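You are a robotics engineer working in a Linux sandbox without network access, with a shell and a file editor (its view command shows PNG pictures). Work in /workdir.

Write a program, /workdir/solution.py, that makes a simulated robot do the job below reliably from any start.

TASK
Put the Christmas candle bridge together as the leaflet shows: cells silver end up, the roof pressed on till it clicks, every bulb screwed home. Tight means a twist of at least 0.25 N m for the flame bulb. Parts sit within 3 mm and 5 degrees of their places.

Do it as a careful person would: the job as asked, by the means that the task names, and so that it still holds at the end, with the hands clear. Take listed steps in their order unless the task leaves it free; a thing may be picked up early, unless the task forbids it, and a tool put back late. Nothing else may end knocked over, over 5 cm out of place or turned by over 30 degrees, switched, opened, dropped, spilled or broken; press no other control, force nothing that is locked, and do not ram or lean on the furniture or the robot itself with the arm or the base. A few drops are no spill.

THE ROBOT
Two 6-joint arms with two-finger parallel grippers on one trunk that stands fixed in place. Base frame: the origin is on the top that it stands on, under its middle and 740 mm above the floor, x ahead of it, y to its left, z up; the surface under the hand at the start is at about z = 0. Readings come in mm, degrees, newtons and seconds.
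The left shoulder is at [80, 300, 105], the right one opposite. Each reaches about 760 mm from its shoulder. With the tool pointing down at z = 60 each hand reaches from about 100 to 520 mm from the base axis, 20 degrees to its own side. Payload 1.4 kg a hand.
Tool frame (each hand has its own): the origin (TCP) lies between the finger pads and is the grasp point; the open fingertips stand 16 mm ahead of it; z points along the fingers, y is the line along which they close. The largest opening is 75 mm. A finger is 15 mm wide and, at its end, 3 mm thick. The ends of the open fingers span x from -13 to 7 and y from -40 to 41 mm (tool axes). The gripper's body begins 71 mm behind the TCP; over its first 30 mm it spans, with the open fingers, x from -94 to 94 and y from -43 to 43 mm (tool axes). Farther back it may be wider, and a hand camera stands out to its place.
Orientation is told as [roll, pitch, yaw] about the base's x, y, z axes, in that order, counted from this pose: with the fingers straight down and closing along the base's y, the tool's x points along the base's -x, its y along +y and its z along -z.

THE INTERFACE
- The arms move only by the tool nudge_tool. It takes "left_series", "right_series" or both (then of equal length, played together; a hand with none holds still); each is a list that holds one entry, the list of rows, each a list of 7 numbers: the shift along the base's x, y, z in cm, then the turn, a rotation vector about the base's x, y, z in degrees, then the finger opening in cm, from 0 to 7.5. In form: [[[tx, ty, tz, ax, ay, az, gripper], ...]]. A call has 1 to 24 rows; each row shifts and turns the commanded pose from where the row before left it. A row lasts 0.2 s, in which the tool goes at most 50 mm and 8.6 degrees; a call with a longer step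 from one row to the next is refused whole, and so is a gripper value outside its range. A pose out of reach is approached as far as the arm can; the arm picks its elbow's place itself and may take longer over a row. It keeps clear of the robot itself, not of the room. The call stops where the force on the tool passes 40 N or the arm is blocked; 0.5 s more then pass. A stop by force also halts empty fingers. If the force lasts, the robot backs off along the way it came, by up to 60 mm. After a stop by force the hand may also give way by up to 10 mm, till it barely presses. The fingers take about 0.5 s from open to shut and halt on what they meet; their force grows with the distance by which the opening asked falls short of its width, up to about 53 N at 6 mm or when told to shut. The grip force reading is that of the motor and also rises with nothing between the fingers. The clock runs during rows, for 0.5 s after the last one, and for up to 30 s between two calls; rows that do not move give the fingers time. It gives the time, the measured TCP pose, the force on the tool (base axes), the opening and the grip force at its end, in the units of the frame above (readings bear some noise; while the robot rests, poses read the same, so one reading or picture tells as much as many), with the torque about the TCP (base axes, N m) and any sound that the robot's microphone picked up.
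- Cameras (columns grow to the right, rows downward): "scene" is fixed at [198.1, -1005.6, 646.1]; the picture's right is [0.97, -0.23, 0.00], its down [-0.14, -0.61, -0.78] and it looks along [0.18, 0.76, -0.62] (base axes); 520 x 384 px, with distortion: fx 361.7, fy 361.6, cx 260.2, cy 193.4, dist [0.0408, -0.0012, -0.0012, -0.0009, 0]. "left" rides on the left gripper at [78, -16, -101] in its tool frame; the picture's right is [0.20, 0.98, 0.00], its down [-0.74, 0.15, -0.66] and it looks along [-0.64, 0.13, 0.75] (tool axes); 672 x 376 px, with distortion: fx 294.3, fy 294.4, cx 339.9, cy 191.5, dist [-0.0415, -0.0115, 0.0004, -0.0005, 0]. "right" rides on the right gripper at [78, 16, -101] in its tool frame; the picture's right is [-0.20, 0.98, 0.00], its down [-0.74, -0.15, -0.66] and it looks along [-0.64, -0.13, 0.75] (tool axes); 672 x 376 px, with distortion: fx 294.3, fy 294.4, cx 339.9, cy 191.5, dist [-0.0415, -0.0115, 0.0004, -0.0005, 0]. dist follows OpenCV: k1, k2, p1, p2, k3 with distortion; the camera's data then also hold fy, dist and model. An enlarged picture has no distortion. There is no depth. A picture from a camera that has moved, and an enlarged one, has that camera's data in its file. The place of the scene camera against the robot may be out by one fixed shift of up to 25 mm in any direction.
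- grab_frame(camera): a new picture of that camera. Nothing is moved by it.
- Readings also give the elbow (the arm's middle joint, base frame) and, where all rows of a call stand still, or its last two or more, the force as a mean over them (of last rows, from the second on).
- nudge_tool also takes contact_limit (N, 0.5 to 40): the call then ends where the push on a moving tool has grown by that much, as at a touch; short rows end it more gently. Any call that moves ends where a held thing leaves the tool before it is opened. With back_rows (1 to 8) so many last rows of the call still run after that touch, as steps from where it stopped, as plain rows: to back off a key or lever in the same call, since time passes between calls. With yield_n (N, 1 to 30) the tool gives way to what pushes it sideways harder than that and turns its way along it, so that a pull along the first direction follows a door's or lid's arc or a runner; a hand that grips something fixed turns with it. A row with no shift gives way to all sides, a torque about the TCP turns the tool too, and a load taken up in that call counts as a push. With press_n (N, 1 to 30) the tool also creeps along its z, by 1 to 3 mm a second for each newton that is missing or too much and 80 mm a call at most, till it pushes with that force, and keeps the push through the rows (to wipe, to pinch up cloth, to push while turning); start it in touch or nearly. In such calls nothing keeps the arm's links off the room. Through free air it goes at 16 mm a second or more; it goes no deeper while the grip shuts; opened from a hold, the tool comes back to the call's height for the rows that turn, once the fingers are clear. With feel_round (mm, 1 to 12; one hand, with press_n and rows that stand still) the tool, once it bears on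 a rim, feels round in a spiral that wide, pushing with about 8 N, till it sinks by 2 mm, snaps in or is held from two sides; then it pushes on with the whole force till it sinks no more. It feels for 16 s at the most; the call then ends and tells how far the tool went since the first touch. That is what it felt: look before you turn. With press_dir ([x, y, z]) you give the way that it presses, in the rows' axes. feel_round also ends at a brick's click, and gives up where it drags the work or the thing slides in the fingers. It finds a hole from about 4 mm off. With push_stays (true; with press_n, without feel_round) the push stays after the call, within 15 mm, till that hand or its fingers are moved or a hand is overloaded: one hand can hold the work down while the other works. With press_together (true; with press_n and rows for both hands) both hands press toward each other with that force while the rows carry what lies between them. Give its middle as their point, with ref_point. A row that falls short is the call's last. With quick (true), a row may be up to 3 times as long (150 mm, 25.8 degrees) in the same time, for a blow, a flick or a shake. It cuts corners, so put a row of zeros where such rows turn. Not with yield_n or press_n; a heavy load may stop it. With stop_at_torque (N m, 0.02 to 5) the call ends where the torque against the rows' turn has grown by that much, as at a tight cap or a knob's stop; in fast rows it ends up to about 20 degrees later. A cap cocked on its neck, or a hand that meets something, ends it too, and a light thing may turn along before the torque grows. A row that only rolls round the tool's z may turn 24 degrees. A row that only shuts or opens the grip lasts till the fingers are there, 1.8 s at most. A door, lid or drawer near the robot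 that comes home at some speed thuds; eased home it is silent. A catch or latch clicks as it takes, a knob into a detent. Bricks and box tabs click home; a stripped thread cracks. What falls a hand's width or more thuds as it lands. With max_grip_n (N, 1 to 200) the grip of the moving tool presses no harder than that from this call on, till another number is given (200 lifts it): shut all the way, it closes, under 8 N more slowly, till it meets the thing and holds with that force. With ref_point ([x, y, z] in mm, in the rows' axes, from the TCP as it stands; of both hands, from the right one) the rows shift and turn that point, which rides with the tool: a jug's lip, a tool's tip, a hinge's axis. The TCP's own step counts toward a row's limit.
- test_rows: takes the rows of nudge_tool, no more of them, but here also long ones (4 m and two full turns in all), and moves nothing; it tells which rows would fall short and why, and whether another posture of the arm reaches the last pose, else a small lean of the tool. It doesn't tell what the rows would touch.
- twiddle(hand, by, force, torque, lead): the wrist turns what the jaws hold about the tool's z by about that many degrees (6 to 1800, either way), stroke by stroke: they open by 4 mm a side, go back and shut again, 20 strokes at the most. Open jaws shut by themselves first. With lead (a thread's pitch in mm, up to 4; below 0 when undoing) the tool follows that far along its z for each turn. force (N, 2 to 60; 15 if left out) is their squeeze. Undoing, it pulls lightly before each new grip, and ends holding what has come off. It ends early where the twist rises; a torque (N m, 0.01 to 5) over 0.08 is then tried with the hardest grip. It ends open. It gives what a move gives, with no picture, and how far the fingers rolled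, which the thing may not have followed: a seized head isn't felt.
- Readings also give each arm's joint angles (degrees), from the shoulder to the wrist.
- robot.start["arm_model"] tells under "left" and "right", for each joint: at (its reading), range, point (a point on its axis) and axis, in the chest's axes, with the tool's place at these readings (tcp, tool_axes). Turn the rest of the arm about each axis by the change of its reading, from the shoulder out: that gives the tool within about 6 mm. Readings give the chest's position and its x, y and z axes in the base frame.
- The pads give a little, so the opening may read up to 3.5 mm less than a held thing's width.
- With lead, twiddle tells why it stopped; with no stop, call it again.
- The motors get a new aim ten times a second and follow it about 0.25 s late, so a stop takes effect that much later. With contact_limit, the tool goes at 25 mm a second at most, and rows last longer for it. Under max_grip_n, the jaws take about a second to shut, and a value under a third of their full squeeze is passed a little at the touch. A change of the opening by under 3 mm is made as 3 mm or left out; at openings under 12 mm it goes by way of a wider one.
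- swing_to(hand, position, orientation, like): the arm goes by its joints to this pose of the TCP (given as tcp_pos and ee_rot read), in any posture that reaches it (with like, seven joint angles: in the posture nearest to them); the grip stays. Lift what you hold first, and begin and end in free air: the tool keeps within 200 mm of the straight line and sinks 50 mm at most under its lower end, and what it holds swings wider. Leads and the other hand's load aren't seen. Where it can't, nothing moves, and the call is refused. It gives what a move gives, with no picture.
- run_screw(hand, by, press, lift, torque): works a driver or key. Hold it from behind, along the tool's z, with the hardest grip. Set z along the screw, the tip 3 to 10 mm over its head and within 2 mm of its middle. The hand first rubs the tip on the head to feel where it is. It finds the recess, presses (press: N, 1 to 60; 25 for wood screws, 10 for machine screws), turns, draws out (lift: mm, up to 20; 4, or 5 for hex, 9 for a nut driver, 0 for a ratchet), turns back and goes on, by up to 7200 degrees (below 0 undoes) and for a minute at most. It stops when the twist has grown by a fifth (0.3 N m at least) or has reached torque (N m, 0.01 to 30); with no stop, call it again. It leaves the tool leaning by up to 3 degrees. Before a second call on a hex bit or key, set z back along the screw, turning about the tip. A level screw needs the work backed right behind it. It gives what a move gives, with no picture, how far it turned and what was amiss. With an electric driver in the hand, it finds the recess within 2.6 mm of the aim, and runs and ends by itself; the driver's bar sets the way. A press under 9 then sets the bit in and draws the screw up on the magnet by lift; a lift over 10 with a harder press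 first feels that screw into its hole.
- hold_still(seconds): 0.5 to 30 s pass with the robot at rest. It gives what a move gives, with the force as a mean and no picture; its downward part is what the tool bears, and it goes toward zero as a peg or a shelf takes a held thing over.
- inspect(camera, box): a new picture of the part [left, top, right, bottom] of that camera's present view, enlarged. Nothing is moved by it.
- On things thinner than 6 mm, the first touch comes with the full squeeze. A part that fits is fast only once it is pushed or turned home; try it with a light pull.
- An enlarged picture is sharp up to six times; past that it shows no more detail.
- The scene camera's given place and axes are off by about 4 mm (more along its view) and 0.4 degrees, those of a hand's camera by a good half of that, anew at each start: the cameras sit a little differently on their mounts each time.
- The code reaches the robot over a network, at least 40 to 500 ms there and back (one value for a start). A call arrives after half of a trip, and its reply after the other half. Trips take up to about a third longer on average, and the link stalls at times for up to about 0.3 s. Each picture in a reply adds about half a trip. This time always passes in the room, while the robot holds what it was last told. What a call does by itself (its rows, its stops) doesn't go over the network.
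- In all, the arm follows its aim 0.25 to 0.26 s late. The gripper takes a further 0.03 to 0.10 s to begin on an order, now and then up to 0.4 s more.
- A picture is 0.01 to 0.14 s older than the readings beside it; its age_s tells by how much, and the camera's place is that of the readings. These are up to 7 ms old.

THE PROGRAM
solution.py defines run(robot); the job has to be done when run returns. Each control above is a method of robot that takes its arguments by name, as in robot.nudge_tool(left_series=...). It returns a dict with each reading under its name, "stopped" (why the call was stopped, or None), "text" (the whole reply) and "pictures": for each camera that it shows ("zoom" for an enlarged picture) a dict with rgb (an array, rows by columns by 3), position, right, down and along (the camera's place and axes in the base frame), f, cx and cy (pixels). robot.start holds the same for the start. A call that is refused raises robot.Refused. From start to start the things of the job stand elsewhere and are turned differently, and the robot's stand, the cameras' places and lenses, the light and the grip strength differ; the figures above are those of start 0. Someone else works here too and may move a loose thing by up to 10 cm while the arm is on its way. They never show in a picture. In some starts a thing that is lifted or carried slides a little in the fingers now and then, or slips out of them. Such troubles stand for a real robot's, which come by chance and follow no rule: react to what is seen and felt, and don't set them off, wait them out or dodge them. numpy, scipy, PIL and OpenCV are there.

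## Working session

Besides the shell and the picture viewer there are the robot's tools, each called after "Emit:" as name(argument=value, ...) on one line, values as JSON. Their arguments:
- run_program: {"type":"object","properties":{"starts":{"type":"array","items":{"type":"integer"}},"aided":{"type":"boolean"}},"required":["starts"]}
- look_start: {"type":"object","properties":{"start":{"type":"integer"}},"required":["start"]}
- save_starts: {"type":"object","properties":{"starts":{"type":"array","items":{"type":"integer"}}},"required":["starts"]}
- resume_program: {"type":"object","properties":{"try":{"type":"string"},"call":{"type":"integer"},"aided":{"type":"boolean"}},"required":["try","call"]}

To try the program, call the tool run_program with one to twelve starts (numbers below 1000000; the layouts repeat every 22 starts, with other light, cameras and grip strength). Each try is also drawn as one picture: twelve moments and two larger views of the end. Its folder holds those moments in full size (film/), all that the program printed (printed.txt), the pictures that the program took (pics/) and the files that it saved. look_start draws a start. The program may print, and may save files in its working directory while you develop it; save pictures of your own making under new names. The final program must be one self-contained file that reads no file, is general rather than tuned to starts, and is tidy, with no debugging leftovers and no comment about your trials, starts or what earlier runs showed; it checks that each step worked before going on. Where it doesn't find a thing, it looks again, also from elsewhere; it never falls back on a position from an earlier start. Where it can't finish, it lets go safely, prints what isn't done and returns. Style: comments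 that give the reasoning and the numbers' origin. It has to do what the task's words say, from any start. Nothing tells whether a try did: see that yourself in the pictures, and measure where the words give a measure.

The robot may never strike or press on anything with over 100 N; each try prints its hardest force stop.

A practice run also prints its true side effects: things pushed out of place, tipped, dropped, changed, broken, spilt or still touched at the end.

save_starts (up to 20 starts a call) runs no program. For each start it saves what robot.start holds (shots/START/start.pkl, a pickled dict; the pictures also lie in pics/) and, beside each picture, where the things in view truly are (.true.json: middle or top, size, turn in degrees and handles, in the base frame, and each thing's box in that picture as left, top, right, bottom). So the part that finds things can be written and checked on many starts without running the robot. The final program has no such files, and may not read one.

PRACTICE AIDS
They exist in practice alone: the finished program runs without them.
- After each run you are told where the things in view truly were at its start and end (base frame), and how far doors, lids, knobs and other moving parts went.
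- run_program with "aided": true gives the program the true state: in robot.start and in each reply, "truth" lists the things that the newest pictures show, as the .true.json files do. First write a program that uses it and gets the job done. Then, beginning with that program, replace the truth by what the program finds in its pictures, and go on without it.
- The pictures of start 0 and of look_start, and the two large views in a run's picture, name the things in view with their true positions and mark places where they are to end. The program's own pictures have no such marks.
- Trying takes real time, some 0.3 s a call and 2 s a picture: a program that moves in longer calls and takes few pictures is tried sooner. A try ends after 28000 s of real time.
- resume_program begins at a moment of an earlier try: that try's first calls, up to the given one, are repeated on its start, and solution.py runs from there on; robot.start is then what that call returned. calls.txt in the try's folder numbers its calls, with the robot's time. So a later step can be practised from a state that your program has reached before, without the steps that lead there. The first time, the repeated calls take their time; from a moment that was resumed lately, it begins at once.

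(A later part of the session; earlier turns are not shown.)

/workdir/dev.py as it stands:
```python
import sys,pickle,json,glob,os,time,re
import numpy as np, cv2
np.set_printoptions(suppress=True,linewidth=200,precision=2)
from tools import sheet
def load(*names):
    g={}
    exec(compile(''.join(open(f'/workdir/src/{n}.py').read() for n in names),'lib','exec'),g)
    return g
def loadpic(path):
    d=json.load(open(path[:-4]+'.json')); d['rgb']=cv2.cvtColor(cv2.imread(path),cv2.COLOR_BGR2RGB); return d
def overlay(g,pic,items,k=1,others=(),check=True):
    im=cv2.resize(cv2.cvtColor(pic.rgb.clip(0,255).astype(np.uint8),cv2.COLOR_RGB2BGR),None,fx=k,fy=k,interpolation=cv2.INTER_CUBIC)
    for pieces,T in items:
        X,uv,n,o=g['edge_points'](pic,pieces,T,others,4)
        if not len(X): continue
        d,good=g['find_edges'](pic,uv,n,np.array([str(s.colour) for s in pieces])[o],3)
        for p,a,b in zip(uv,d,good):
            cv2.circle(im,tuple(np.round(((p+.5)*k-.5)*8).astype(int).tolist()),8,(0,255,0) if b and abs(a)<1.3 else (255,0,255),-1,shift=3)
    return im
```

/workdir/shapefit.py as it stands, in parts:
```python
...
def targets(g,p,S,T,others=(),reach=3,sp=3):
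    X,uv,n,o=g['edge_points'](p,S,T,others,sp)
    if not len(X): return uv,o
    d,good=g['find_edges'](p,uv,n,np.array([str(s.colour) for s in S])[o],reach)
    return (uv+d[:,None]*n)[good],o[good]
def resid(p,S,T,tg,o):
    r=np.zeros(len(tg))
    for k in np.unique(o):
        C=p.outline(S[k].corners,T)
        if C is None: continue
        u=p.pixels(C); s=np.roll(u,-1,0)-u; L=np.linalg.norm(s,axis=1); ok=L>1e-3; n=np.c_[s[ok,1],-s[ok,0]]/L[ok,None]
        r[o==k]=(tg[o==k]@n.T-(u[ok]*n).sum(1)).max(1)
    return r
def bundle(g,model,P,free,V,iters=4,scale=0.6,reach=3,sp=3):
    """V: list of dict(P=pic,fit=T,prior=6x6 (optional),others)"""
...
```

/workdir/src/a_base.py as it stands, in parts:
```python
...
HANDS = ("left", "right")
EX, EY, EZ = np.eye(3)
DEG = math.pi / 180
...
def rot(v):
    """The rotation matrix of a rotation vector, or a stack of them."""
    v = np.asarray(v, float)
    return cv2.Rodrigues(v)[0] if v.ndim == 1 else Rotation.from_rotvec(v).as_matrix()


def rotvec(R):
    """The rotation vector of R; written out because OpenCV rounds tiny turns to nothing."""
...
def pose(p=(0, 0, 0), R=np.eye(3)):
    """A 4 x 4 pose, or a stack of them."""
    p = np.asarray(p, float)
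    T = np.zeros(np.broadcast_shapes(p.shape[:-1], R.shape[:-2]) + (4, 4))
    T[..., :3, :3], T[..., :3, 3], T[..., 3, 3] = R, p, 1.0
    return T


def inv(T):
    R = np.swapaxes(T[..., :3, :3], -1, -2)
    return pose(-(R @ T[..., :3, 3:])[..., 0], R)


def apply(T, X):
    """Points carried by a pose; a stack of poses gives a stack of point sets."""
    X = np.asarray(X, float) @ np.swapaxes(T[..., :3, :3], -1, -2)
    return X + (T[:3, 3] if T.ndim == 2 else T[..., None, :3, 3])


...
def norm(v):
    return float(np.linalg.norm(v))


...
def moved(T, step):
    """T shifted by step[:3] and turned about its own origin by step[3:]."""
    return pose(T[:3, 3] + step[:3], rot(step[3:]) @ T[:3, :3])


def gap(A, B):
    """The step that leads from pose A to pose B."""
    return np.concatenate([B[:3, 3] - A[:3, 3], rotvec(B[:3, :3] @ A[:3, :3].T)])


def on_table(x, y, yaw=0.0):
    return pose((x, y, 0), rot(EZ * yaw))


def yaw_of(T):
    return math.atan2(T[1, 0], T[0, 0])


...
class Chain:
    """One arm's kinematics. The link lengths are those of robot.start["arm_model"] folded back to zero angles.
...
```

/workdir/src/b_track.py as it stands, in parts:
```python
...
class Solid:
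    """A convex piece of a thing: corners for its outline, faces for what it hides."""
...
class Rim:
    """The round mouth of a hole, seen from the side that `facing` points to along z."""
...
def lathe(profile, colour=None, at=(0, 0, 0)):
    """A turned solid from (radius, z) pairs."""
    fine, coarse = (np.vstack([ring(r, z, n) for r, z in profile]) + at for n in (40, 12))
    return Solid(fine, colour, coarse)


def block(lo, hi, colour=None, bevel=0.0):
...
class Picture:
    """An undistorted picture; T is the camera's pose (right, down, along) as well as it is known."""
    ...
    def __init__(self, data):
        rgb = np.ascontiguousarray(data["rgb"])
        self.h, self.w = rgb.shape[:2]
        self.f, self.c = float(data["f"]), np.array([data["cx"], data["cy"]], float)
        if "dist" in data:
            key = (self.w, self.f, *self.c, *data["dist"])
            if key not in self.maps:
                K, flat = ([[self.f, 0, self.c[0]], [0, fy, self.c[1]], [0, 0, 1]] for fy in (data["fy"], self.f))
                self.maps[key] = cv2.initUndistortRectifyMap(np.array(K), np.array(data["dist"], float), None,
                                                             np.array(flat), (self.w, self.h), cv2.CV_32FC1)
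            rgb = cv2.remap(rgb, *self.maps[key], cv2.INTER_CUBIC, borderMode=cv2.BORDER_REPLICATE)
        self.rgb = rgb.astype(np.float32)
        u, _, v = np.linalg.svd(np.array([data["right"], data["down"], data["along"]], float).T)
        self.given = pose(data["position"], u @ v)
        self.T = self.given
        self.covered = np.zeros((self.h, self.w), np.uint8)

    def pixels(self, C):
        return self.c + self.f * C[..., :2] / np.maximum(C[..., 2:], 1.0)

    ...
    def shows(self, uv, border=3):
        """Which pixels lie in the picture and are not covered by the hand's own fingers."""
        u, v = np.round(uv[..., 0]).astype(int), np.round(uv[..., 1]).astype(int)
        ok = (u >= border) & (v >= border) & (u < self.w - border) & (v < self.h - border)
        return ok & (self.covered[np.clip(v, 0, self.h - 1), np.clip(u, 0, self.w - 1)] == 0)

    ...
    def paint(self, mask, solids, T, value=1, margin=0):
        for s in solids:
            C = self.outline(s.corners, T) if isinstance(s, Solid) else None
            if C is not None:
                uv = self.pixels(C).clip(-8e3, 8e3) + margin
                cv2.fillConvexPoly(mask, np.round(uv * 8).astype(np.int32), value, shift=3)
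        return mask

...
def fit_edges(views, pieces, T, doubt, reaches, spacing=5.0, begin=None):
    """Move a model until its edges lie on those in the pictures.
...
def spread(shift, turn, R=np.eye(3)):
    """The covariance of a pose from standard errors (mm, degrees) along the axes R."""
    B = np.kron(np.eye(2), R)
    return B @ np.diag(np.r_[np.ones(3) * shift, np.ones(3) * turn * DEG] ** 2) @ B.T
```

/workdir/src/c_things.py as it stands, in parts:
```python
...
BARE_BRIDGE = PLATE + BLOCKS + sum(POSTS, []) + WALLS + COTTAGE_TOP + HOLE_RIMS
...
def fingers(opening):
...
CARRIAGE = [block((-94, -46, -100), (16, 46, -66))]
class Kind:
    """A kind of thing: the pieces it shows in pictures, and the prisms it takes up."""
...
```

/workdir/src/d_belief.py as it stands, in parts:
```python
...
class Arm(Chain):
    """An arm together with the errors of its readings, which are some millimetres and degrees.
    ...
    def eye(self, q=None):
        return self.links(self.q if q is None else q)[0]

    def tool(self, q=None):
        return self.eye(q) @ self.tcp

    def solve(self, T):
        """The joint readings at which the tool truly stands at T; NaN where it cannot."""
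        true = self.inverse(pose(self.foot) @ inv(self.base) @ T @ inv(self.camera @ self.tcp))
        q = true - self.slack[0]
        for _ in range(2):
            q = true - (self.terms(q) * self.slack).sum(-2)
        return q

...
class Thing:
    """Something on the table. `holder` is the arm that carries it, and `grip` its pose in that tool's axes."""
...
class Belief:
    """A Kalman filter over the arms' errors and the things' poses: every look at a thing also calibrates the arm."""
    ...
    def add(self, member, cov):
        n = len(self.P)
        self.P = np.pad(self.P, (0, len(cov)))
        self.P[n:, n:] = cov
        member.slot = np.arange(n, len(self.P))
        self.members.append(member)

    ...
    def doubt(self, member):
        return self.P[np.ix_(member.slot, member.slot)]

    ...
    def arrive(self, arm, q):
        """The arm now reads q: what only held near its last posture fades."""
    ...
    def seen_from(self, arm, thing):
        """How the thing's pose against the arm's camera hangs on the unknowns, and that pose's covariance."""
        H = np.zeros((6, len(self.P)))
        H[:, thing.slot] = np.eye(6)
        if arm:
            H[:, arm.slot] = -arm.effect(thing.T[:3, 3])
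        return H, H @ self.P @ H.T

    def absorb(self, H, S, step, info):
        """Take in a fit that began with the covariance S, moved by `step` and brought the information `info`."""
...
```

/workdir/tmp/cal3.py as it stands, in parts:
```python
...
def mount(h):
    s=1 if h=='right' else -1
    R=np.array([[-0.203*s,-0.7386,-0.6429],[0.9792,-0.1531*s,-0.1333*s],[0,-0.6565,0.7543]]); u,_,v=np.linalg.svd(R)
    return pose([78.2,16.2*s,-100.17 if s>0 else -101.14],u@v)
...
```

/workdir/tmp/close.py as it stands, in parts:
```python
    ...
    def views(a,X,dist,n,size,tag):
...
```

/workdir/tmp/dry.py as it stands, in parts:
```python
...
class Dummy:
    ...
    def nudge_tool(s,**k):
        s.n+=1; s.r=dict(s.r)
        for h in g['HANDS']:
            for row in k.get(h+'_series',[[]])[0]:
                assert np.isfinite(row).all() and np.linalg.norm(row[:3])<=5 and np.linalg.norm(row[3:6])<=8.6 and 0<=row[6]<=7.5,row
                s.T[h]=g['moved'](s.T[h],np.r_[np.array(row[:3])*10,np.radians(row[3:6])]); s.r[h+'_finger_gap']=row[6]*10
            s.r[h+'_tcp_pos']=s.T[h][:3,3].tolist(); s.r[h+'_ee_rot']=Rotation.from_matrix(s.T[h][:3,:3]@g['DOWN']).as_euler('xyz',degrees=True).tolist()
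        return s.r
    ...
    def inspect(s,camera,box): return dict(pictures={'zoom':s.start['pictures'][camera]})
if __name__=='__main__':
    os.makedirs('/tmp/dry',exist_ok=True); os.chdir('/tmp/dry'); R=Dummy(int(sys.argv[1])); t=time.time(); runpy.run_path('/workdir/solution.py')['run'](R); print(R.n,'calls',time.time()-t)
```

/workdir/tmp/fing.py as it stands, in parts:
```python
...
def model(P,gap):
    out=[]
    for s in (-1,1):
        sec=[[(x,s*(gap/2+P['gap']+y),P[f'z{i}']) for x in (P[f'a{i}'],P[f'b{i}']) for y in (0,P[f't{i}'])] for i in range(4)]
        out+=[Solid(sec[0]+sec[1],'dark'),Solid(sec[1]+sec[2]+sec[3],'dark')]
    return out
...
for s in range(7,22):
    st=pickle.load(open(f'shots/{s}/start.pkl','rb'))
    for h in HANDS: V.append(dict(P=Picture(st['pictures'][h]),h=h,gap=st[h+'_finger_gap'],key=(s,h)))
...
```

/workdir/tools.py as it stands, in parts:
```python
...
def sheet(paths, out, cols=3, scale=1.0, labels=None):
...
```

```bash
cd /workdir
./py - <<'EOF'
from dev import *
D=pickle.load(open('runs/011_start6/log.pkl','rb'))
Z=[(l['tag'],z) for l in D['log'] for z in l['zoom']]
print([t for t,z in Z]); l=[l for l in D['log'] if l['zoom']][0]; print({k:v for k,v in l['zoom'][0].items() if k!='rgb'},{k:v for k,v in l['pic'].items() if k!='rgb'})
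S=[(t,z) for t,z in Z if t in('flame bulb','green cell','drip dish','candle sleeve','roof','cottage','post')]
sheet([cv2.cvtColor(z['rgb'][:,116:556],cv2.COLOR_RGB2BGR) for t,z in S],'tmp/a.png',6,0.7,labels=[t for t,z in S])
EOF
```

```text
['flame bulb', 'flame bulb', 'flame bulb', 'flame bulb', 'green cell', 'green cell', 'green cell', 'green cell', 'roof', 'roof', 'roof', 'roof', 'cellholder', 'cellholder', 'cellholder', 'cellholder', 'bulbstrip', 'bulbstrip', 'bulbstrip', 'bulbstrip', 'cottage', 'cottage', 'cottage', 'cottage', 'post', 'post', 'post', 'post', 'gap', 'gap', 'gap', 'gap', 'gap', 'drip dish', 'drip dish', 'drip dish', 'drip dish', 'candle sleeve', 'candle sleeve', 'candle sleeve', 'candle sleeve', 'drip dish', 'drip dish', 'drip dish', 'drip dish', 'pegstrip', 'pegstrip', 'pegstrip', 'pegstrip', 'gap', 'gap', 'gap', 'gap', 'gap']
{'position': array([ 238.4, -460.7,  200.7]), 'right': array([-0.7 ,  0.69, -0.18]), 'down': array([0.63, 0.72, 0.3 ]), 'along': array([ 0.34,  0.1 , -0.94]), 'f': 1038.2, 'cx': 344.5, 'cy': 485.4, 'age_s': 0.114} {'position': array([ 238.4, -460.7,  200.7]), 'right': array([-0.7 ,  0.69, -0.18]), 'down': array([0.63, 0.72, 0.3 ]), 'along': array([ 0.34,  0.1 , -0.94]), 'f': 294.3, 'cx': 339.9, 'cy': 191.5, 'fy': 294.4, 'dist': array([-0.04, -0.01,  0.  , -0.  ,  0.  ]), 'model': 'radial', 'age_s': 0.106}
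```

View /workdir/tmp/a.png

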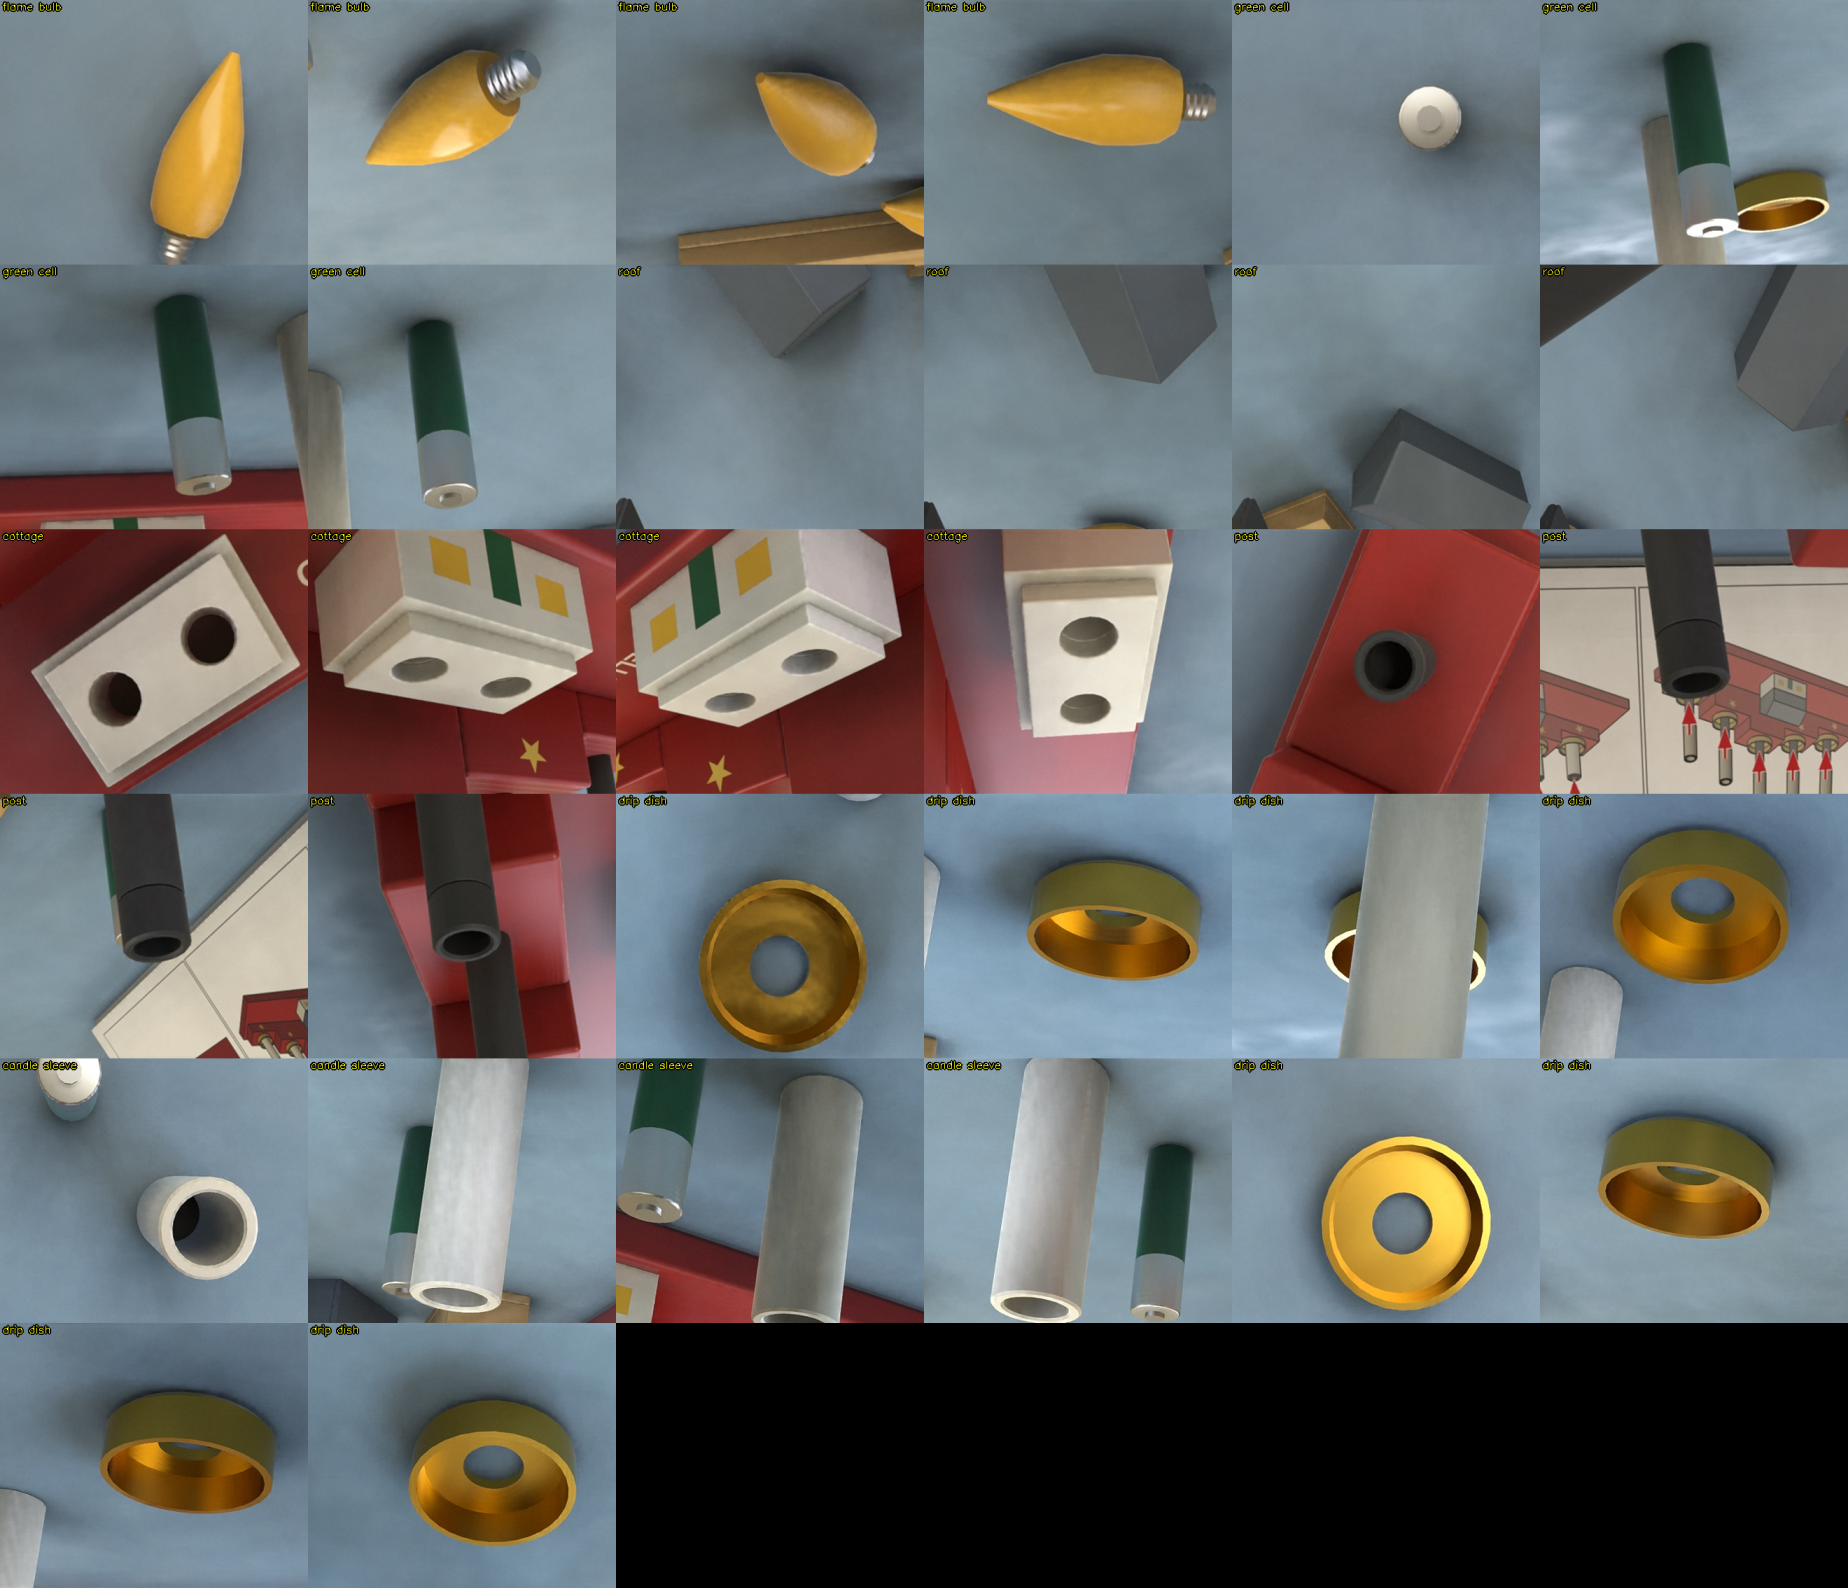

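```bash
cd /workdir && cat > tmp/parts.py <<'EOF'
from dev import *
from shapefit import *
g=load('a_base','b_track','c_things','d_belief'); globals().update(g)
D=pickle.load(open('runs/011_start6/log.pkl','rb')); TR=D['truth']
def V(tag,T,sl=slice(None),full=False,pr=(1.5,.3)):
    out=[]
    for l in [l for l in D['log'] if l['tag']==tag][sl]:
        p=Picture(l['pic'] if full else l['zoom'][0]); p.T=l['eye']; a=Arm(D['start'],l['hand']); p.paint(p.covered,fingers(75)+CARRIAGE,l['eye']@a.tcp); p.covered=cv2.dilate(p.covered,np.ones((15,15),np.uint8))
        out.append(dict(P=p,fit=T,prior=np.linalg.inv(spread(*pr))))
    return out
def pre(model,P,Vs,sh=6,tu=1,R=(40,25,12,6,4)):
    T=fit_edges([(v['P'],[]) for v in Vs],model(P),Vs[0]['fit'],spread(sh,tu),R).T
    print('joint',T[:3,3],'axis',T[:3,2],'yaw',np.degrees(yaw_of(T)).round(1))
    for v in Vs: v['T0']=T; v['fit']=fit_edges([(v['P'],[])],model(P),T,spread(1.5,.3),(10,6,4)).T
ims=[]
def show(model,P,Vs,n=2): ims.extend(overlay(g,v['P'],[(model(P),v['fit'])])[:,116:556] for v in Vs[:n])
bulb=lambda P:[lathe([(P['r0'],P['z0']),(P['r1'],P['z1']),(P['r2'],P['z2']),(P['r3'],P['z3']),(P['r4'],P['z4']),(P['r5'],54)],'yellow'),lathe([(P['tr']-.7,P['tz']),(P['tr'],P['tz']+.8),(P['tr'],P['z0'])],'silver')]
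P=dict(r0=7.5,z0=7,r1=10,z1=12,r2=10.6,z2=20,r3=9.5,z3=30,r4=6,z4=42,r5=1.3,tr=4.5,tz=0)
best=None
for y in (-151,29):
    T=pose((265,-462,10),rot(EZ*y*DEG)@rot(EY*90*DEG))@pose((0,0,-27)); Vs=V('flame bulb',T); f=fit_edges([(v['P'],[]) for v in Vs],bulb(P),T,spread(6,4),(40,25,12,6,4)); print(y,f.share)
    if not best or f.share>best[0]: best=(f.share,Vs)
Vs=best[1]; pre(bulb,P,Vs,6,4); P=bundle(g,bulb,P,list(P),Vs,10,1.5,5); show(bulb,P,Vs[1:],3)
cell=lambda P:[lathe([(P['r'],0),(P['r'],P['zg'])],'green'),lathe([(P['rs'],P['zg']),(P['rs'],P['zt'])],'silver')]
P=dict(r=7,rs=7,zg=35,zt=49); Vs=V('green cell',pose((201,-58,0))); pre(cell,P,Vs); P=bundle(g,cell,P,list(P),Vs,6,1.5,5); show(cell,P,Vs[2:],1)
dish=lambda P:[lathe([(P['r0'],0),(P['r'],P['h'])],'yellow'),Rim((0,0,P['zf']),P['rh'],'hole')]
f0=g['feature']; g['feature']=lambda rgb,c:-f0(rgb,'yellow') if c=='hole' else f0(rgb,c)
for sl,xy in ((slice(0,4),(213,450)),(slice(4,8),(173,58))):
    P=dict(r0=21,r=21,h=12,zf=3,rh=8); Vs=V('drip dish',pose((*xy,0)),sl); pre(dish,P,Vs); P=bundle(g,dish,P,list(P),Vs,6,1.5,5)
show(dish,P,Vs[3:],1)
sleeve=lambda P:[lathe([(P['r'],0),(P['r'],P['h'])],'white'),Rim((0,0,P['h']),P['ri'],'dark')]
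P=dict(r=11,h=62,ri=8); Vs=V('candle sleeve',pose((209,-15,0))); pre(sleeve,P,Vs); P=bundle(g,sleeve,P,list(P),Vs,6,1.5,5); show(sleeve,P,Vs,1)
roof=lambda P:[Solid([(x*P['w'],y*P['l'],z) for x in(-1,1) for y in(-1,1) for z in(0,P['e'])]+[(0,y*P['l'],P['h']) for y in(-1,1)],'dark')]
P=dict(w=21,l=34,e=28,h=42); c=[]
Vs=V('roof',None,full=True)
for y in range(0,180,20):
  for dx,dy in ((0,0),(-25,0),(0,25),(0,-25),(25,0)):
    f=fit_edges([(v['P'],[]) for v in Vs],roof(P),on_table(182+dx,-303+dy,y*DEG),spread((20,20,1),(.3,.3,15)),(30,15,8,4,3)); c.append((f.share,f.T))
T=max(c,key=lambda x:x[0])[1]
for v in Vs: v['fit']=T
pre(roof,P,Vs,3,1,(6,4,3)); P=bundle(g,roof,P,list(P),Vs,6,.7,3); show(roof,P,Vs[1:],2)
sheet(ims,'tmp/a.png',4,0.9,labels=['']*20)
print([ (l['br'][:3,3].round(1).tolist(),round(yaw_of(l['br'])/DEG,2)) for l in D['log'][::12]])
for h,a in D['arms'].items(): print(h,gap(pose(Chain(D['start'],h).foot),a['base'])*[1,1,1,57,57,57],np.degrees(a['slack'][0]))
EOF
./py tmp/parts.py
```

```text
-151 0.34517766497461927
29 0.05912162162162162
joint [ 284.06 -437.23    9.54] axis [-0.84 -0.54 -0.02] yaw -20.8
med 0.337 r0=7.07(0.06) z0=9.46(0.18) r1=9.65(0.05) z1=13.84(0.19) r2=10.26(0.05) z2=19.96(0.54) r3=10.23(0.05) z3=27.61(0.22) r4=7.89(0.10) z4=37.20(0.29) r5=1.34(0.04) tr=4.40(0.03) tz=2.56(0.20)
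joint [199.6  -49.03  -1.69] axis [-0.01  0.01  1.  ] yaw 0.1
med 0.305 r=6.69(0.03) rs=6.96(0.03) zg=33.11(0.13) zt=47.96(0.18)
joint [206.19 456.55   0.51] axis [0.05 0.03 1.  ] yaw 0.1
med 0.334 r0=20.48(0.08) r=20.65(0.08) h=11.37(0.09) zf=3.00(31.62) rh=8.00(31.62)
joint [170.81  66.76   1.32] axis [ 0.04 -0.01  1.  ] yaw 0.1
med 0.195 r0=20.64(0.08) r=20.78(0.08) h=10.72(0.08) zf=3.00(31.62) rh=8.00(31.62)
joint [208.2   -3.91   0.73] axis [ 0.01 -0.01  1.  ] yaw -0.1
med 0.179 r=10.74(0.03) h=60.79(0.21) ri=7.67(0.03)
joint [ 183.62 -246.26   -2.96] axis [-0.02  0.    1.  ] yaw 33.5
med 0.168 w=21.31(0.16) l=34.35(0.18) e=25.15(0.58) h=41.47(0.58)
[([408.6, -38.5, 0.0], -0.12), ([407.5, -38.9, 0.0], 0.54), ([407.5, -38.8, 0.0], 0.72), ([407.5, -38.8, 0.0], 0.64), ([407.9, -39.0, 0.0], 0.5), ([407.9, -39.0, 0.0], 0.5)]
left [-4.5   4.05 -5.17 -0.02 -0.8   0.01] [-0.17 -0.21 -0.4  -0.26  0.6  -2.84]
right [20.73  7.76 -8.36  0.2  -0.52  0.17] [ 0.04 -0.63 -0.27  5.57 -0.72  0.21]
```

View /workdir/tmp/a.png

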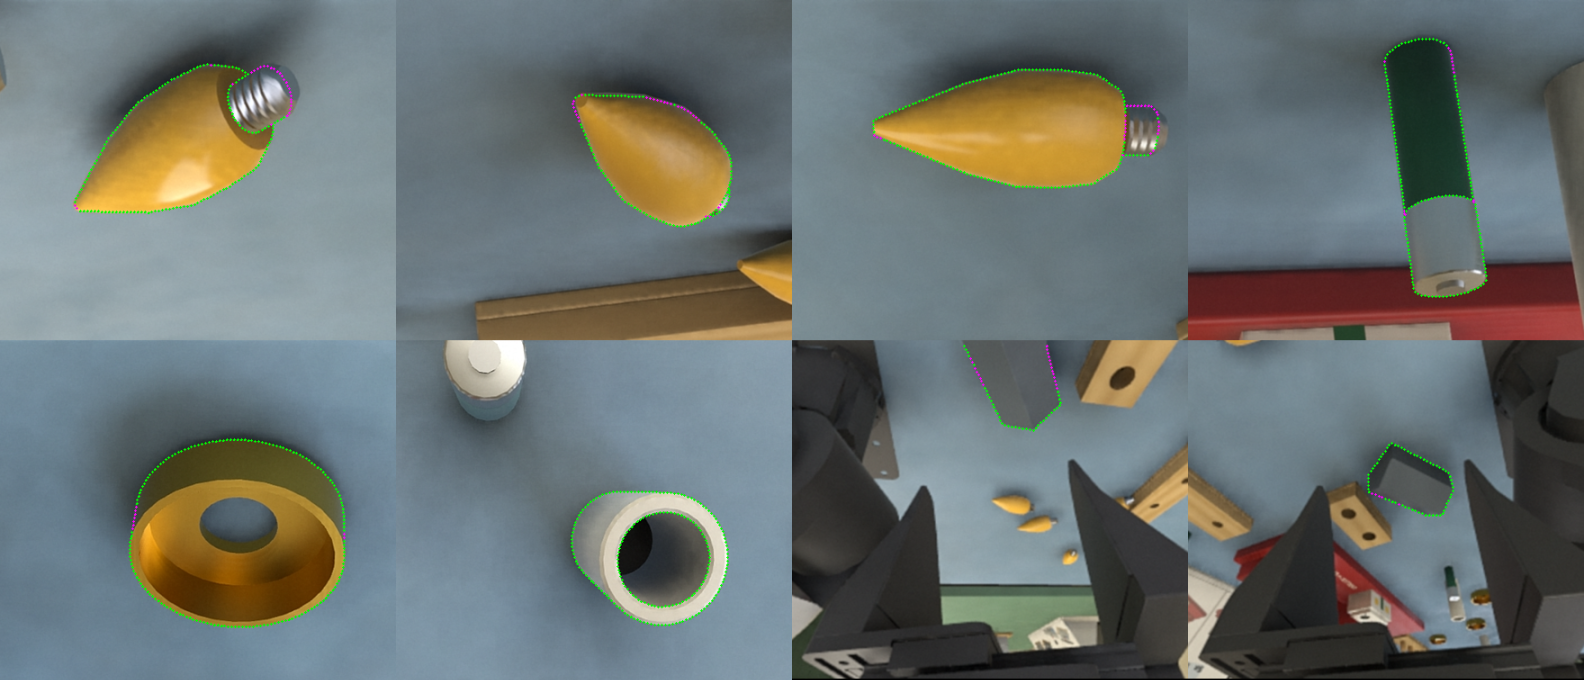

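```bash
cd /workdir && cat > tmp/zchk.py <<'EOF'
from dev import *
g=load('a_base','b_track','c_things','d_belief'); globals().update(g)
D=pickle.load(open('runs/011_start6/log.pkl','rb')); R=[]
for l in D['log']:
    if not l['zoom']: continue
    p,z=Picture(l['pic']),Picture(l['zoom'][0]); k=p.f/z.f
    M=np.array([[k,0,p.c[0]-k*z.c[0]],[0,k,p.c[1]-k*z.c[1]]])
    a=cv2.warpAffine(p.rgb,M,(z.w,z.h),flags=cv2.INTER_CUBIC|cv2.WARP_INVERSE_MAP)[...,0]; b=cv2.GaussianBlur(z.rgb[...,0],(0,0),0.7/k)
    try: cc,W=cv2.findTransformECC(b,a,np.eye(2,3,dtype=np.float32),cv2.MOTION_AFFINE)
    except: continue
    c=np.array([z.w/2,z.h/2,1]); d=(W@c-c[:2])*k; R.append([*(M@c),*d,W[0,0],W[1,1],cc,1/k,l['hand']=='right'])
R=np.array(R); R=R[R[:,6]>.985]; np.set_printoptions(precision=3); print(len(R)); print(R[::4]); print(np.median(R,0))
EOF
./py tmp/zchk.py
```

```text
27
[[337.49  107.479  -0.469  -0.749   1.001   1.015   0.99    3.528   1.   ]
 [341.733 106.953  -0.743  -0.512   0.999   0.991   0.987   2.727   1.   ]
 [340.729 104.963  -0.627  -0.622   1.      0.997   0.986   2.413   1.   ]
 [339.148 111.997  -0.576  -0.538   1.      1.003   0.986   3.192   1.   ]
 [336.508 112.931  -0.94   -0.355   1.002   0.997   0.985   4.275   1.   ]
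 [349.251 216.883  -0.63   -0.751   0.999   0.997   0.998   2.021   1.   ]
 [334.382 216.843  -0.663  -0.655   0.999   0.998   0.996   2.048   0.   ]]
[338.049 110.932  -0.64   -0.666   1.      0.998   0.991   2.444   1.   ]
```

```bash
cd /workdir && cat > tmp/zchk.py <<'EOF'
from dev import *
g=load('a_base','b_track','c_things','d_belief'); globals().update(g)
D=pickle.load(open('runs/011_start6/log.pkl','rb')); R=[]
for l in D['log']:
    if not l['zoom']: continue
    p,z=Picture(l['pic']),Picture(l['zoom'][0]); k=p.f/z.f
    M=np.array([[k,0,p.c[0]-k*z.c[0]],[0,k,p.c[1]-k*z.c[1]]])
    a=cv2.warpAffine(p.rgb,M,(z.w,z.h),flags=cv2.INTER_CUBIC|cv2.WARP_INVERSE_MAP)[...,0]; b=cv2.GaussianBlur(z.rgb[...,0],(0,0),0.7/k)
    try: cc,W=cv2.findTransformECC(b,a,np.eye(2,3,dtype=np.float32),cv2.MOTION_TRANSLATION)
    except: continue
    R.append([k,*(W[:,2]*k),cc,l['hand']=='right',l['pic']['age_s'],l['zoom'][0]['age_s'],l['tag']=='gap'])
R=np.array(R); R=R[R[:,3]>.97]; np.set_printoptions(precision=2); R=R[np.argsort(R[:,0])]
for c in np.array_split(R,6): print(c[:,0].mean().round(2),np.median(c[:,1:3],0),c[:,1:3].std(0))
print(R[R[:,7]>0][:,:3].T)
EOF
./py tmp/zchk.py
```

```text
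0.25 [-0.7  -0.55] [0.21 0.31]
0.28 [-0.68 -0.63] [0.12 0.2 ]
0.32 [-0.68 -0.67] [0.11 0.11]
0.39 [-0.63 -0.56] [0.16 0.1 ]
0.48 [-0.63 -0.64] [0.02 0.05]
0.57 [-0.61 -0.71] [0.05 0.06]
[[ 0.49  0.49  0.49  0.49  0.49  0.49  0.49  0.49  0.68  0.69]
 [-0.63 -0.67 -0.64 -0.62 -0.61 -0.7  -0.62 -0.61 -0.56 -0.57]
 [-0.6  -0.64 -0.6  -0.63 -0.72 -0.77 -0.64 -0.77 -0.63 -0.71]]
```

```bash
cd /workdir && python3 - <<'EOF'
t=open('src/b_track.py').read()
t=t.replace('''borderMode=cv2.BORDER_REPLICATE)
        self.rgb = rgb''','''borderMode=cv2.BORDER_REPLICATE)
            self.c -= 0.64  # so that whole and enlarged pictures of one view lie on each other
        self.rgb = rgb''')
open('src/b_track.py','w').write(t)
EOF
cat > tmp/glob1.py <<'EOF'
from dev import *
from shapefit import *
g=load('a_base','b_track','c_things','d_belief'); globals().update(g)
D=pickle.load(open('runs/011_start6/log.pkl','rb')); TR=D['truth']
SH=dict(b=[lathe([(7.07,9.46),(9.65,13.84),(10.26,20),(10.23,27.6),(7.89,37.2),(1.34,54)],'yellow')],c=[lathe([(6.8,0),(6.8,33.5)],'green'),lathe([(7,33.5),(7,48.5)],'silver')],
 d=[lathe([(20.7,0),(20.7,11.2)],'yellow')],s=[lathe([(10.8,0),(10.8,61.3)],'white'),Rim((0,0,61.3),7.7,'dark')])
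def replay(fs=1.,SH=SH,bridge=BARE_BRIDGE,zoom=True,verbose=True):
    B=Belief(); arms={h:Arm(D['start'],h) for h in HANDS}
    for h,a in arms.items():
        for k,v in D['arms'][h].items(): setattr(a,k,v.copy())
        B.add(a,np.diag(a.DOUBT**2))
    br=Thing(Kind('B',bridge,[]),D['log'][-1]['br']); B.add(br,spread((.1,.1,.01),(.001,.001,.01))); th=[br]
    for t in TR.values():
        k={'flame bulb':'b','green cell':'c','drip dish':'d','candle sleeve':'s'}[t['name']]; c=np.array(t['centre'])+[-2,8,0]
        T=pose(c,rot(EZ*t['yaw']*DEG)@rot(EY*90*DEG))@pose((0,0,-27)) if k=='b' else on_table(*c[:2])
        x=Thing(Kind(k,SH[k],[]),T); x.t=t; B.add(x,spread((4,4,3),(2,2,3) if k=='b' else 1)); th.append(x)
    nll=[]; views=[]; pe=[]
    for n,l in enumerate(D['log']):
        a=arms[l['hand']]; B.arrive(a,l['q'])
        for d in [l['pic']]+l['zoom']*zoom:
            p=Picture(d); p.f*=fs; p.T=a.eye(); p.paint(p.covered,fingers(l['r'][a.hand+'_finger_gap'])+CARRIAGE,a.tool()); p.covered=cv2.dilate(p.covered,np.ones((int(13*p.f/294),)*2,np.uint8))
            for x in th:
                p.T=a.eye(); c=apply(inv(p.T),x.T[:3,3])
                if x is not br and (c[2]<30 or norm(c)>450 or not p.shows(p.pixels(c))): continue
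                H,S=B.seen_from(a,x); k=int(p.f/294*1.2+.5)
                f=fit_edges([(p,[(o.kind.pieces,o.T) for o in th if o is not x])],x.kind.pieces,x.T,S,(8*k,4*k,3,2) if x is not br or n<3 else (5*k,3,2))
                if f.share>.6 and f.hits>15:
                    e=gap(x.T,f.T); m=e@np.linalg.solve(S,e); nll.append(min(m,20)); B.absorb(H,S,e,f.info/(1+k)*2); p.T=a.eye()
                    views.append(dict(P=p,x=x,eye=a.eye(),n=n,fit=x.T))
                    if x is br and d is l['pic']: pe.append(np.r_[e[:3],e[3:]/DEG])
    print(fs,'n',len(nll),'m %.2f'%np.mean(nll),1.48*np.median(np.abs(pe),0),'base',[(gap(pose(a.foot),a.base)*[1,1,1,57,57,57])[2:5].round(2).tolist() for a in arms.values()])
    if verbose:
        E=np.array([apply(x.T,(0,0,27 if x.kind.name=='b' else 0))-np.array(x.t['centre'])*[1,1,x.kind.name=='b'] for x in th[1:]]); X=np.array([x.t['centre'] for x in th[1:]])
        A=np.c_[np.ones(len(X)),X[:,:2]/100]; ok=np.array([B.doubt(x)[2,2]<1 for x in th[1:]]); co=np.linalg.lstsq(A[ok],E[ok],rcond=None)[0]; print('  affine',co.T.ravel(),'res',(E-A@co)[ok].std(0),'z',{x.kind.name+str(i):round(e[2],1) for i,(x,e,o) in enumerate(zip(th[1:],E.tolist(),ok)) if o})
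    return views,th,arms
if __name__=='__main__':
    for fs in (.985,.9925,1,1.0075,1.015): replay(fs)
EOF
./py tmp/glob1.py
```

```text
0.985 n 269 m 4.70 [1.26 1.02 0.83 0.12 0.08 0.12] base [[-1.28, 0.07, -0.87], [-10.19, 0.08, -0.22]]
  affine [-1.97  0.08 -0.26 10.38  0.07 -0.27  0.7  -0.3  -0.08] res [0.42 0.53 0.61] z {'d0': 1.2, 's1': 0.0, 'd2': 0.1, 's3': -1.4, 'd4': -0.4, 's5': -1.0, 'd6': -0.9, 's7': -0.3, 'd8': -0.7, 's9': -0.5, 'c10': -0.4, 'c11': -1.5, 'b12': 0.2, 'b13': 0.5, 'b14': 0.4, 'b15': 0.5}
0.9925 n 274 m 3.98 [1.26 0.86 0.79 0.11 0.09 0.1 ] base [[-2.37, -0.1, -1.05], [-10.22, 0.16, -0.33]]
  affine [-1.7  -0.06 -0.3   9.89  0.2  -0.33  0.47 -0.29 -0.07] res [0.44 0.4  0.41] z {'d0': 0.4, 's1': -0.5, 'd2': -0.0, 's3': -1.7, 'd4': -0.7, 's5': -1.3, 'd6': -0.3, 's7': -0.3, 'd8': -0.5, 's9': -0.5, 'c10': -0.6, 'c11': -1.2, 'b12': -0.2, 'b13': 0.0, 'b14': 0.0, 'b15': 0.2}
1 n 270 m 3.42 [1.11 0.81 0.86 0.11 0.08 0.08] base [[-3.32, -0.31, -1.23], [-9.93, 0.22, -0.41]]
  affine [-1.07 -0.25 -0.26  9.86  0.23 -0.34 -0.34 -0.13 -0.13] res [0.29 0.32 0.28] z {'d0': -1.1, 's1': -1.7, 'd2': -0.3, 's3': -1.7, 'd4': -0.8, 's5': -1.3, 'd6': -0.7, 's7': -0.4, 'd8': -0.7, 's9': -1.1, 'c10': -0.7, 'c11': -0.8, 'b12': -0.5, 'b13': -0.2, 'b14': -0.1, 'b15': 0.0}
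1.0075 n 268 m 3.61 [0.92 0.81 0.96 0.12 0.09 0.09] base [[-3.73, -0.51, -1.38], [-9.47, 0.27, -0.44]]
  affine [-0.49 -0.44 -0.21  9.96  0.19 -0.36 -0.59 -0.12 -0.17] res [0.3  0.32 0.37] z {'d0': -2.1, 's1': -2.4, 'd2': -0.5, 's3': -1.8, 'd4': -1.2, 's5': -1.4, 'd6': -0.9, 's7': -0.5, 'd8': -0.9, 's9': -1.3, 'c10': -0.6, 'c11': -0.9, 'b12': -0.6, 'b13': -0.1, 'b14': -0.2, 'b15': -0.0}
1.015 n 264 m 4.30 [0.97 1.17 1.14 0.15 0.11 0.14] base [[-3.98, -0.6, -1.54], [-9.48, 0.37, -0.54]]
  affine [ 0.21 -0.62 -0.27  9.71  0.26 -0.38 -1.04 -0.03 -0.12] res [0.46 0.38 0.46] z {'d0': -2.5, 's1': -2.6, 'd2': -0.7, 's3': -1.5, 'd4': -1.3, 's5': -1.2, 'd6': -0.9, 's7': -0.7, 'd8': -1.1, 's9': -1.1, 'c10': -0.8, 'c11': -0.9, 'b12': -1.3, 'b13': -0.6, 'b14': -0.7, 'b15': -0.4}
```

```bash
cd /workdir && cat > tmp/glob2.py <<'EOF'
from glob1 import *
f0=g['feature']; g['feature']=lambda rgb,c:-f0(rgb,'yellow') if c=='hole' else f0(rgb,c)
M=dict(b=lambda P:[lathe([(P['r0'],P['z0']),(P['r1'],P['z1']),(P['r2'],20),(P['r3'],P['z3']),(P['r4'],P['z4']),(P['r5'],54)],'yellow')],
 c=lambda P:[lathe([(P['r'],0),(P['r'],P['zg'])],'green'),lathe([(P['rs'],P['zg']),(P['rs'],P['zt'])],'silver')],
 d=lambda P:[lathe([(P['r'],0),(P['r'],P['h'])],'yellow')],
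 s=lambda P:[lathe([(P['r'],0),(P['r'],P['h'])],'white'),Rim((0,0,P['h']),P['ri'],'dark')],
 B=lambda P:[block((P['px0'],-P['py'],P['pz0']),(P['px1'],P['py'],P['pz']),'red',1.5)]+[block((-P['bx'],k*72-P['by'],13),(P['bx'],k*72+P['by'],P['bz']-24*abs(k)),'red',1.5) for k in range(-2,3)]
  +sum([[lathe([(P['r'],P['bz']),(P['r'],P['top'])],'dark',(0,k*72,-24*abs(k))),Rim((0,k*72,P['top']-24*abs(k)),P['ri'],'dark')] for k in range(-2,3)],[])
  +[block((P['cx']-P['wx'],-P['wy'],16),(P['cx']+P['wx'],P['wy'],P['ez']),'white'),block((P['cx']-P['lx'],-P['ly'],P['ez']),(P['cx']+P['lx'],P['ly'],P['lz']),'white')]+[Rim((P['cx'],y*P['hy'],P['lz']),P['hr'],'dark') for y in(-1,1)])
PP=dict(b=dict(r0=7.07,z0=9.46,r1=9.65,z1=13.84,r2=10.26,r3=10.23,z3=27.6,r4=7.89,z4=37.2,r5=1.34),c=dict(r=6.8,rs=7,zg=33.5,zt=48.5),d=dict(r=20.7,h=11.2),s=dict(r=10.8,h=61.3,ri=7.7),
 B=dict(px0=-96.8,px1=29.1,py=188.8,pz0=0,pz=16,bx=23.3,by=35.3,bz=86,r=6.95,top=152,ri=5.5,cx=-70,wx=20.9,wy=33.9,ez=42,lx=17.5,ly=30.4,lz=50,hy=16,hr=7.5))
for it in range(2):
    views,th,arms=replay(1,{k:M[k](PP[k]) for k in 'bcds'},M['B'](PP['B']))
    for h,a in arms.items(): D['arms'][h]={k:getattr(a,k) for k in('base','slack','camera','tcp')}
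    for k in 'bcdsB':
        V=[dict(P=v['P'],fit=v['P'].T@inv(v['eye'])@v['fit'],prior=np.linalg.inv(spread(.5,.1 if k=='B' else .3)),others=[(o.kind.pieces,o.T) for o in th if o is not v['x']]) for v in views if v['x'].kind.name==k and (v['P'].f>400 or k=='B' or norm(v['eye'][:3,3]-v['fit'][:3,3])<260)]
        print(k,len(V),end=' '); PP[k]=bundle(g,M[k],PP[k],list(PP[k]),V,3,.8,3,5)
pickle.dump((PP,D['arms']),open('tmp/shapes.pkl','wb'))
EOF
time ./py tmp/glob2.py | tail -7 | sed 's/([0-9.]*)//g'
cat > tmp/fing2.py <<'EOF'
from dev import *
from shapefit import targets,resid
g=load('a_base','b_track','c_things'); globals().update(g)
from cal3 import mount
F0=dict(z0=16,a0=6.5,b0=-6.6,i0=0,t0=2.7,z1=-12.5,a1=7.3,b1=-25.8,i1=0,t1=6.5,z2=-54,a2=7.4,b2=-58.6,i2=1.5,t2=23.6,z3=-70,a3=8.4,b3=-72,i3=2,t3=24)
def model(P,gap):
    g['FINGER']=np.array([[P[k+str(i)] for k in 'zabit'] for i in range(4)]); return fingers(gap)
V=[]
for l in pickle.load(open('runs/011_start6/log.pkl','rb'))['log']:
    if l['tag']=='gap':
        for d in (l['pic'],l['zoom'][0]): V.append(dict(P=Picture(d),h=l['hand'],gap=l['r'][l['hand']+'_finger_gap'],key=(6,l['hand'])))
for s in range(7,22):
    st=pickle.load(open(f'shots/{s}/start.pkl','rb'))
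    for h in HANDS: V.append(dict(P=Picture(st['pictures'][h]),h=h,gap=st[h+'_finger_gap'],key=(s,h)))
print([v['gap'] for v in V[:20:2]])
for v in V: p=v['P']; p.T=mount(v['h']); p.covered[max(0,int(p.c[1]+p.f*.34)):]=1
keys=sorted({v['key'] for v in V}); Ts={k:np.eye(4) for k in keys}; P=dict(F0); free=['b0','i0','t0','z1','a1','b1','i1','t1','z2','a2','b2','i2','t2']
cov=spread(2,0.25); pr=np.linalg.inv(cov)
for it,reach in enumerate((10,8,6,4,4,3,3,3,3,3)):
    if it<4:
        for k in keys:
            v=[v for v in V if v['key']==k][0]; Ts[k]=fit_edges([(v['P'],[])],model(P,v['gap']),np.eye(4),cov,(12,8,reach,reach),3).T
    n=len(free)+6*len(keys); H=np.eye(n)*0.02; b=np.zeros(n); b[:len(free)]=0.02*np.array([P[k]-F0[k] for k in free]); rr=[]
    for v in V:
        p=v['P']; T=Ts[v['key']]; S=model(P,v['gap']); tg,o=targets(g,p,S,T,(),reach+2*(p.f>400),3); r=resid(p,S,T,tg,o); J=np.zeros((len(r),n)); rr.append(r); v['r']=np.median(abs(r))
        for i,k in enumerate(free): J[:,i]=(resid(p,model({**P,k:P[k]+.05},v['gap']),T,tg,o)-r)/.05
        j=len(free)+6*keys.index(v['key'])
        for i,e in enumerate(np.diag([.05]*3+[3e-4]*3)): J[:,j+i]=(resid(p,S,moved(T,e),tg,o)-r)/e.sum()
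        w=1/(1+(r/(reach*.3))**2)**2/0.16/(1+len(r)/40); H+=(J*w[:,None]).T@J; b+=J.T@(w*r)
    for i,k in enumerate(keys):
        j=len(free)+6*i; H[j:j+6,j:j+6]+=pr; b[j:j+6]+=pr@gap(np.eye(4),Ts[k])
    x=-np.linalg.solve(H,b)
    for i,k in enumerate(free): P[k]+=x[i]
    for i,k in enumerate(keys): Ts[k]=moved(Ts[k],x[len(free)+6*i:][:6])
print(np.median(abs(np.concatenate(rr))),{k:round(float(P[k]),1) for k in free},np.array([v['r'] for v in V[:20]]))
for h in HANDS:
    E=np.array([np.r_[Ts[k][:3,3],rotvec(Ts[k][:3,:3])/DEG] for k in keys if k[1]==h]); print(h,E.mean(0),E.std(0),E[0])
sheet([overlay(g,v['P'],[(model(P,v['gap']),Ts[v['key']])]) for v in (V[1],V[5],V[13],V[17])],'tmp/a.png',2,labels=['']*4)
EOF
./py tmp/fing2.py
```

```text
1 n 277 m 3.21 [0.95 0.7  0.91 0.12 0.08 0.1 ] base [[-2.87, -0.33, -1.19], [-9.55, 0.24, -0.38]]
  affine [-1.14 -0.24 -0.25  9.71  0.25 -0.3  -0.04 -0.18 -0.1 ] res [0.28 0.31 0.33] z {'d0': -0.6, 's1': -1.3, 'd2': -0.0, 's3': -1.9, 'd4': -0.5, 's5': -1.3, 'd6': -0.5, 's7': -0.4, 'd8': -0.6, 's9': -0.7, 'c10': -0.6, 'c11': -0.6, 'b12': -0.4, 'b13': -0.2, 'b14': -0.1, 'b15': -0.1}
b 28 med 0.154 r0=7.34 z0=9.61 r1=9.69 z1=13.80 r2=10.28 r3=10.26 z3=27.71 r4=7.79 z4=37.60 r5=1.31
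c 17 med 0.268 r=6.73 rs=6.95 zg=33.42 zt=48.30
d 28 med 0.27 r=20.64 h=10.72
s 40 med 0.178 r=10.80 h=61.21 ri=7.73
B 69 med 0.224 px0=-96.97 px1=28.93 py=188.99 pz0=-0.70 pz=16.10 bx=23.32 by=35.43 bz=86.28 r=6.98 top=152.13 ri=5.46 cx=-69.79 wx=20.83 wy=33.89 ez=43.70 lx=17.38 ly=30.16 lz=50.30 hy=15.98 hr=7.62
[75.1, 42.2, 21.1, 14.1, 0.0, 75.1, 42.2, 21.1, 14.1, 0.0]
0.253446578978469 {'b0': -5.6, 'i0': -0.1, 't0': 2.9, 'z1': -10.1, 'a1': 7.0, 'b1': -27.3, 'i1': 0.5, 't1': 6.8, 'z2': -53.9, 'a2': 8.0, 'b2': -55.3, 'i2': 2.8, 't2': 24.0} [0.17 0.19 0.41 0.55 0.56 0.97 0.57 1.   1.67 2.82 0.21 0.25 0.31 0.59 0.56 0.9  0.56 0.83 1.52 2.73]
left [-1.17  0.07 -1.28 -0.04  0.03  0.07] [1.5  1.49 1.76 0.11 0.1  0.1 ] [-0.47 -0.27 -1.07 -0.14  0.06  0.21]
right [-1.16  0.09  0.15  0.07  0.07 -0.07] [2.19 1.28 2.28 0.08 0.09 0.07] [-1.52  1.61  0.1   0.02 -0.   -0.15]
real	0m16.901s
user	0m16.335s
sys	0m0.564s
```

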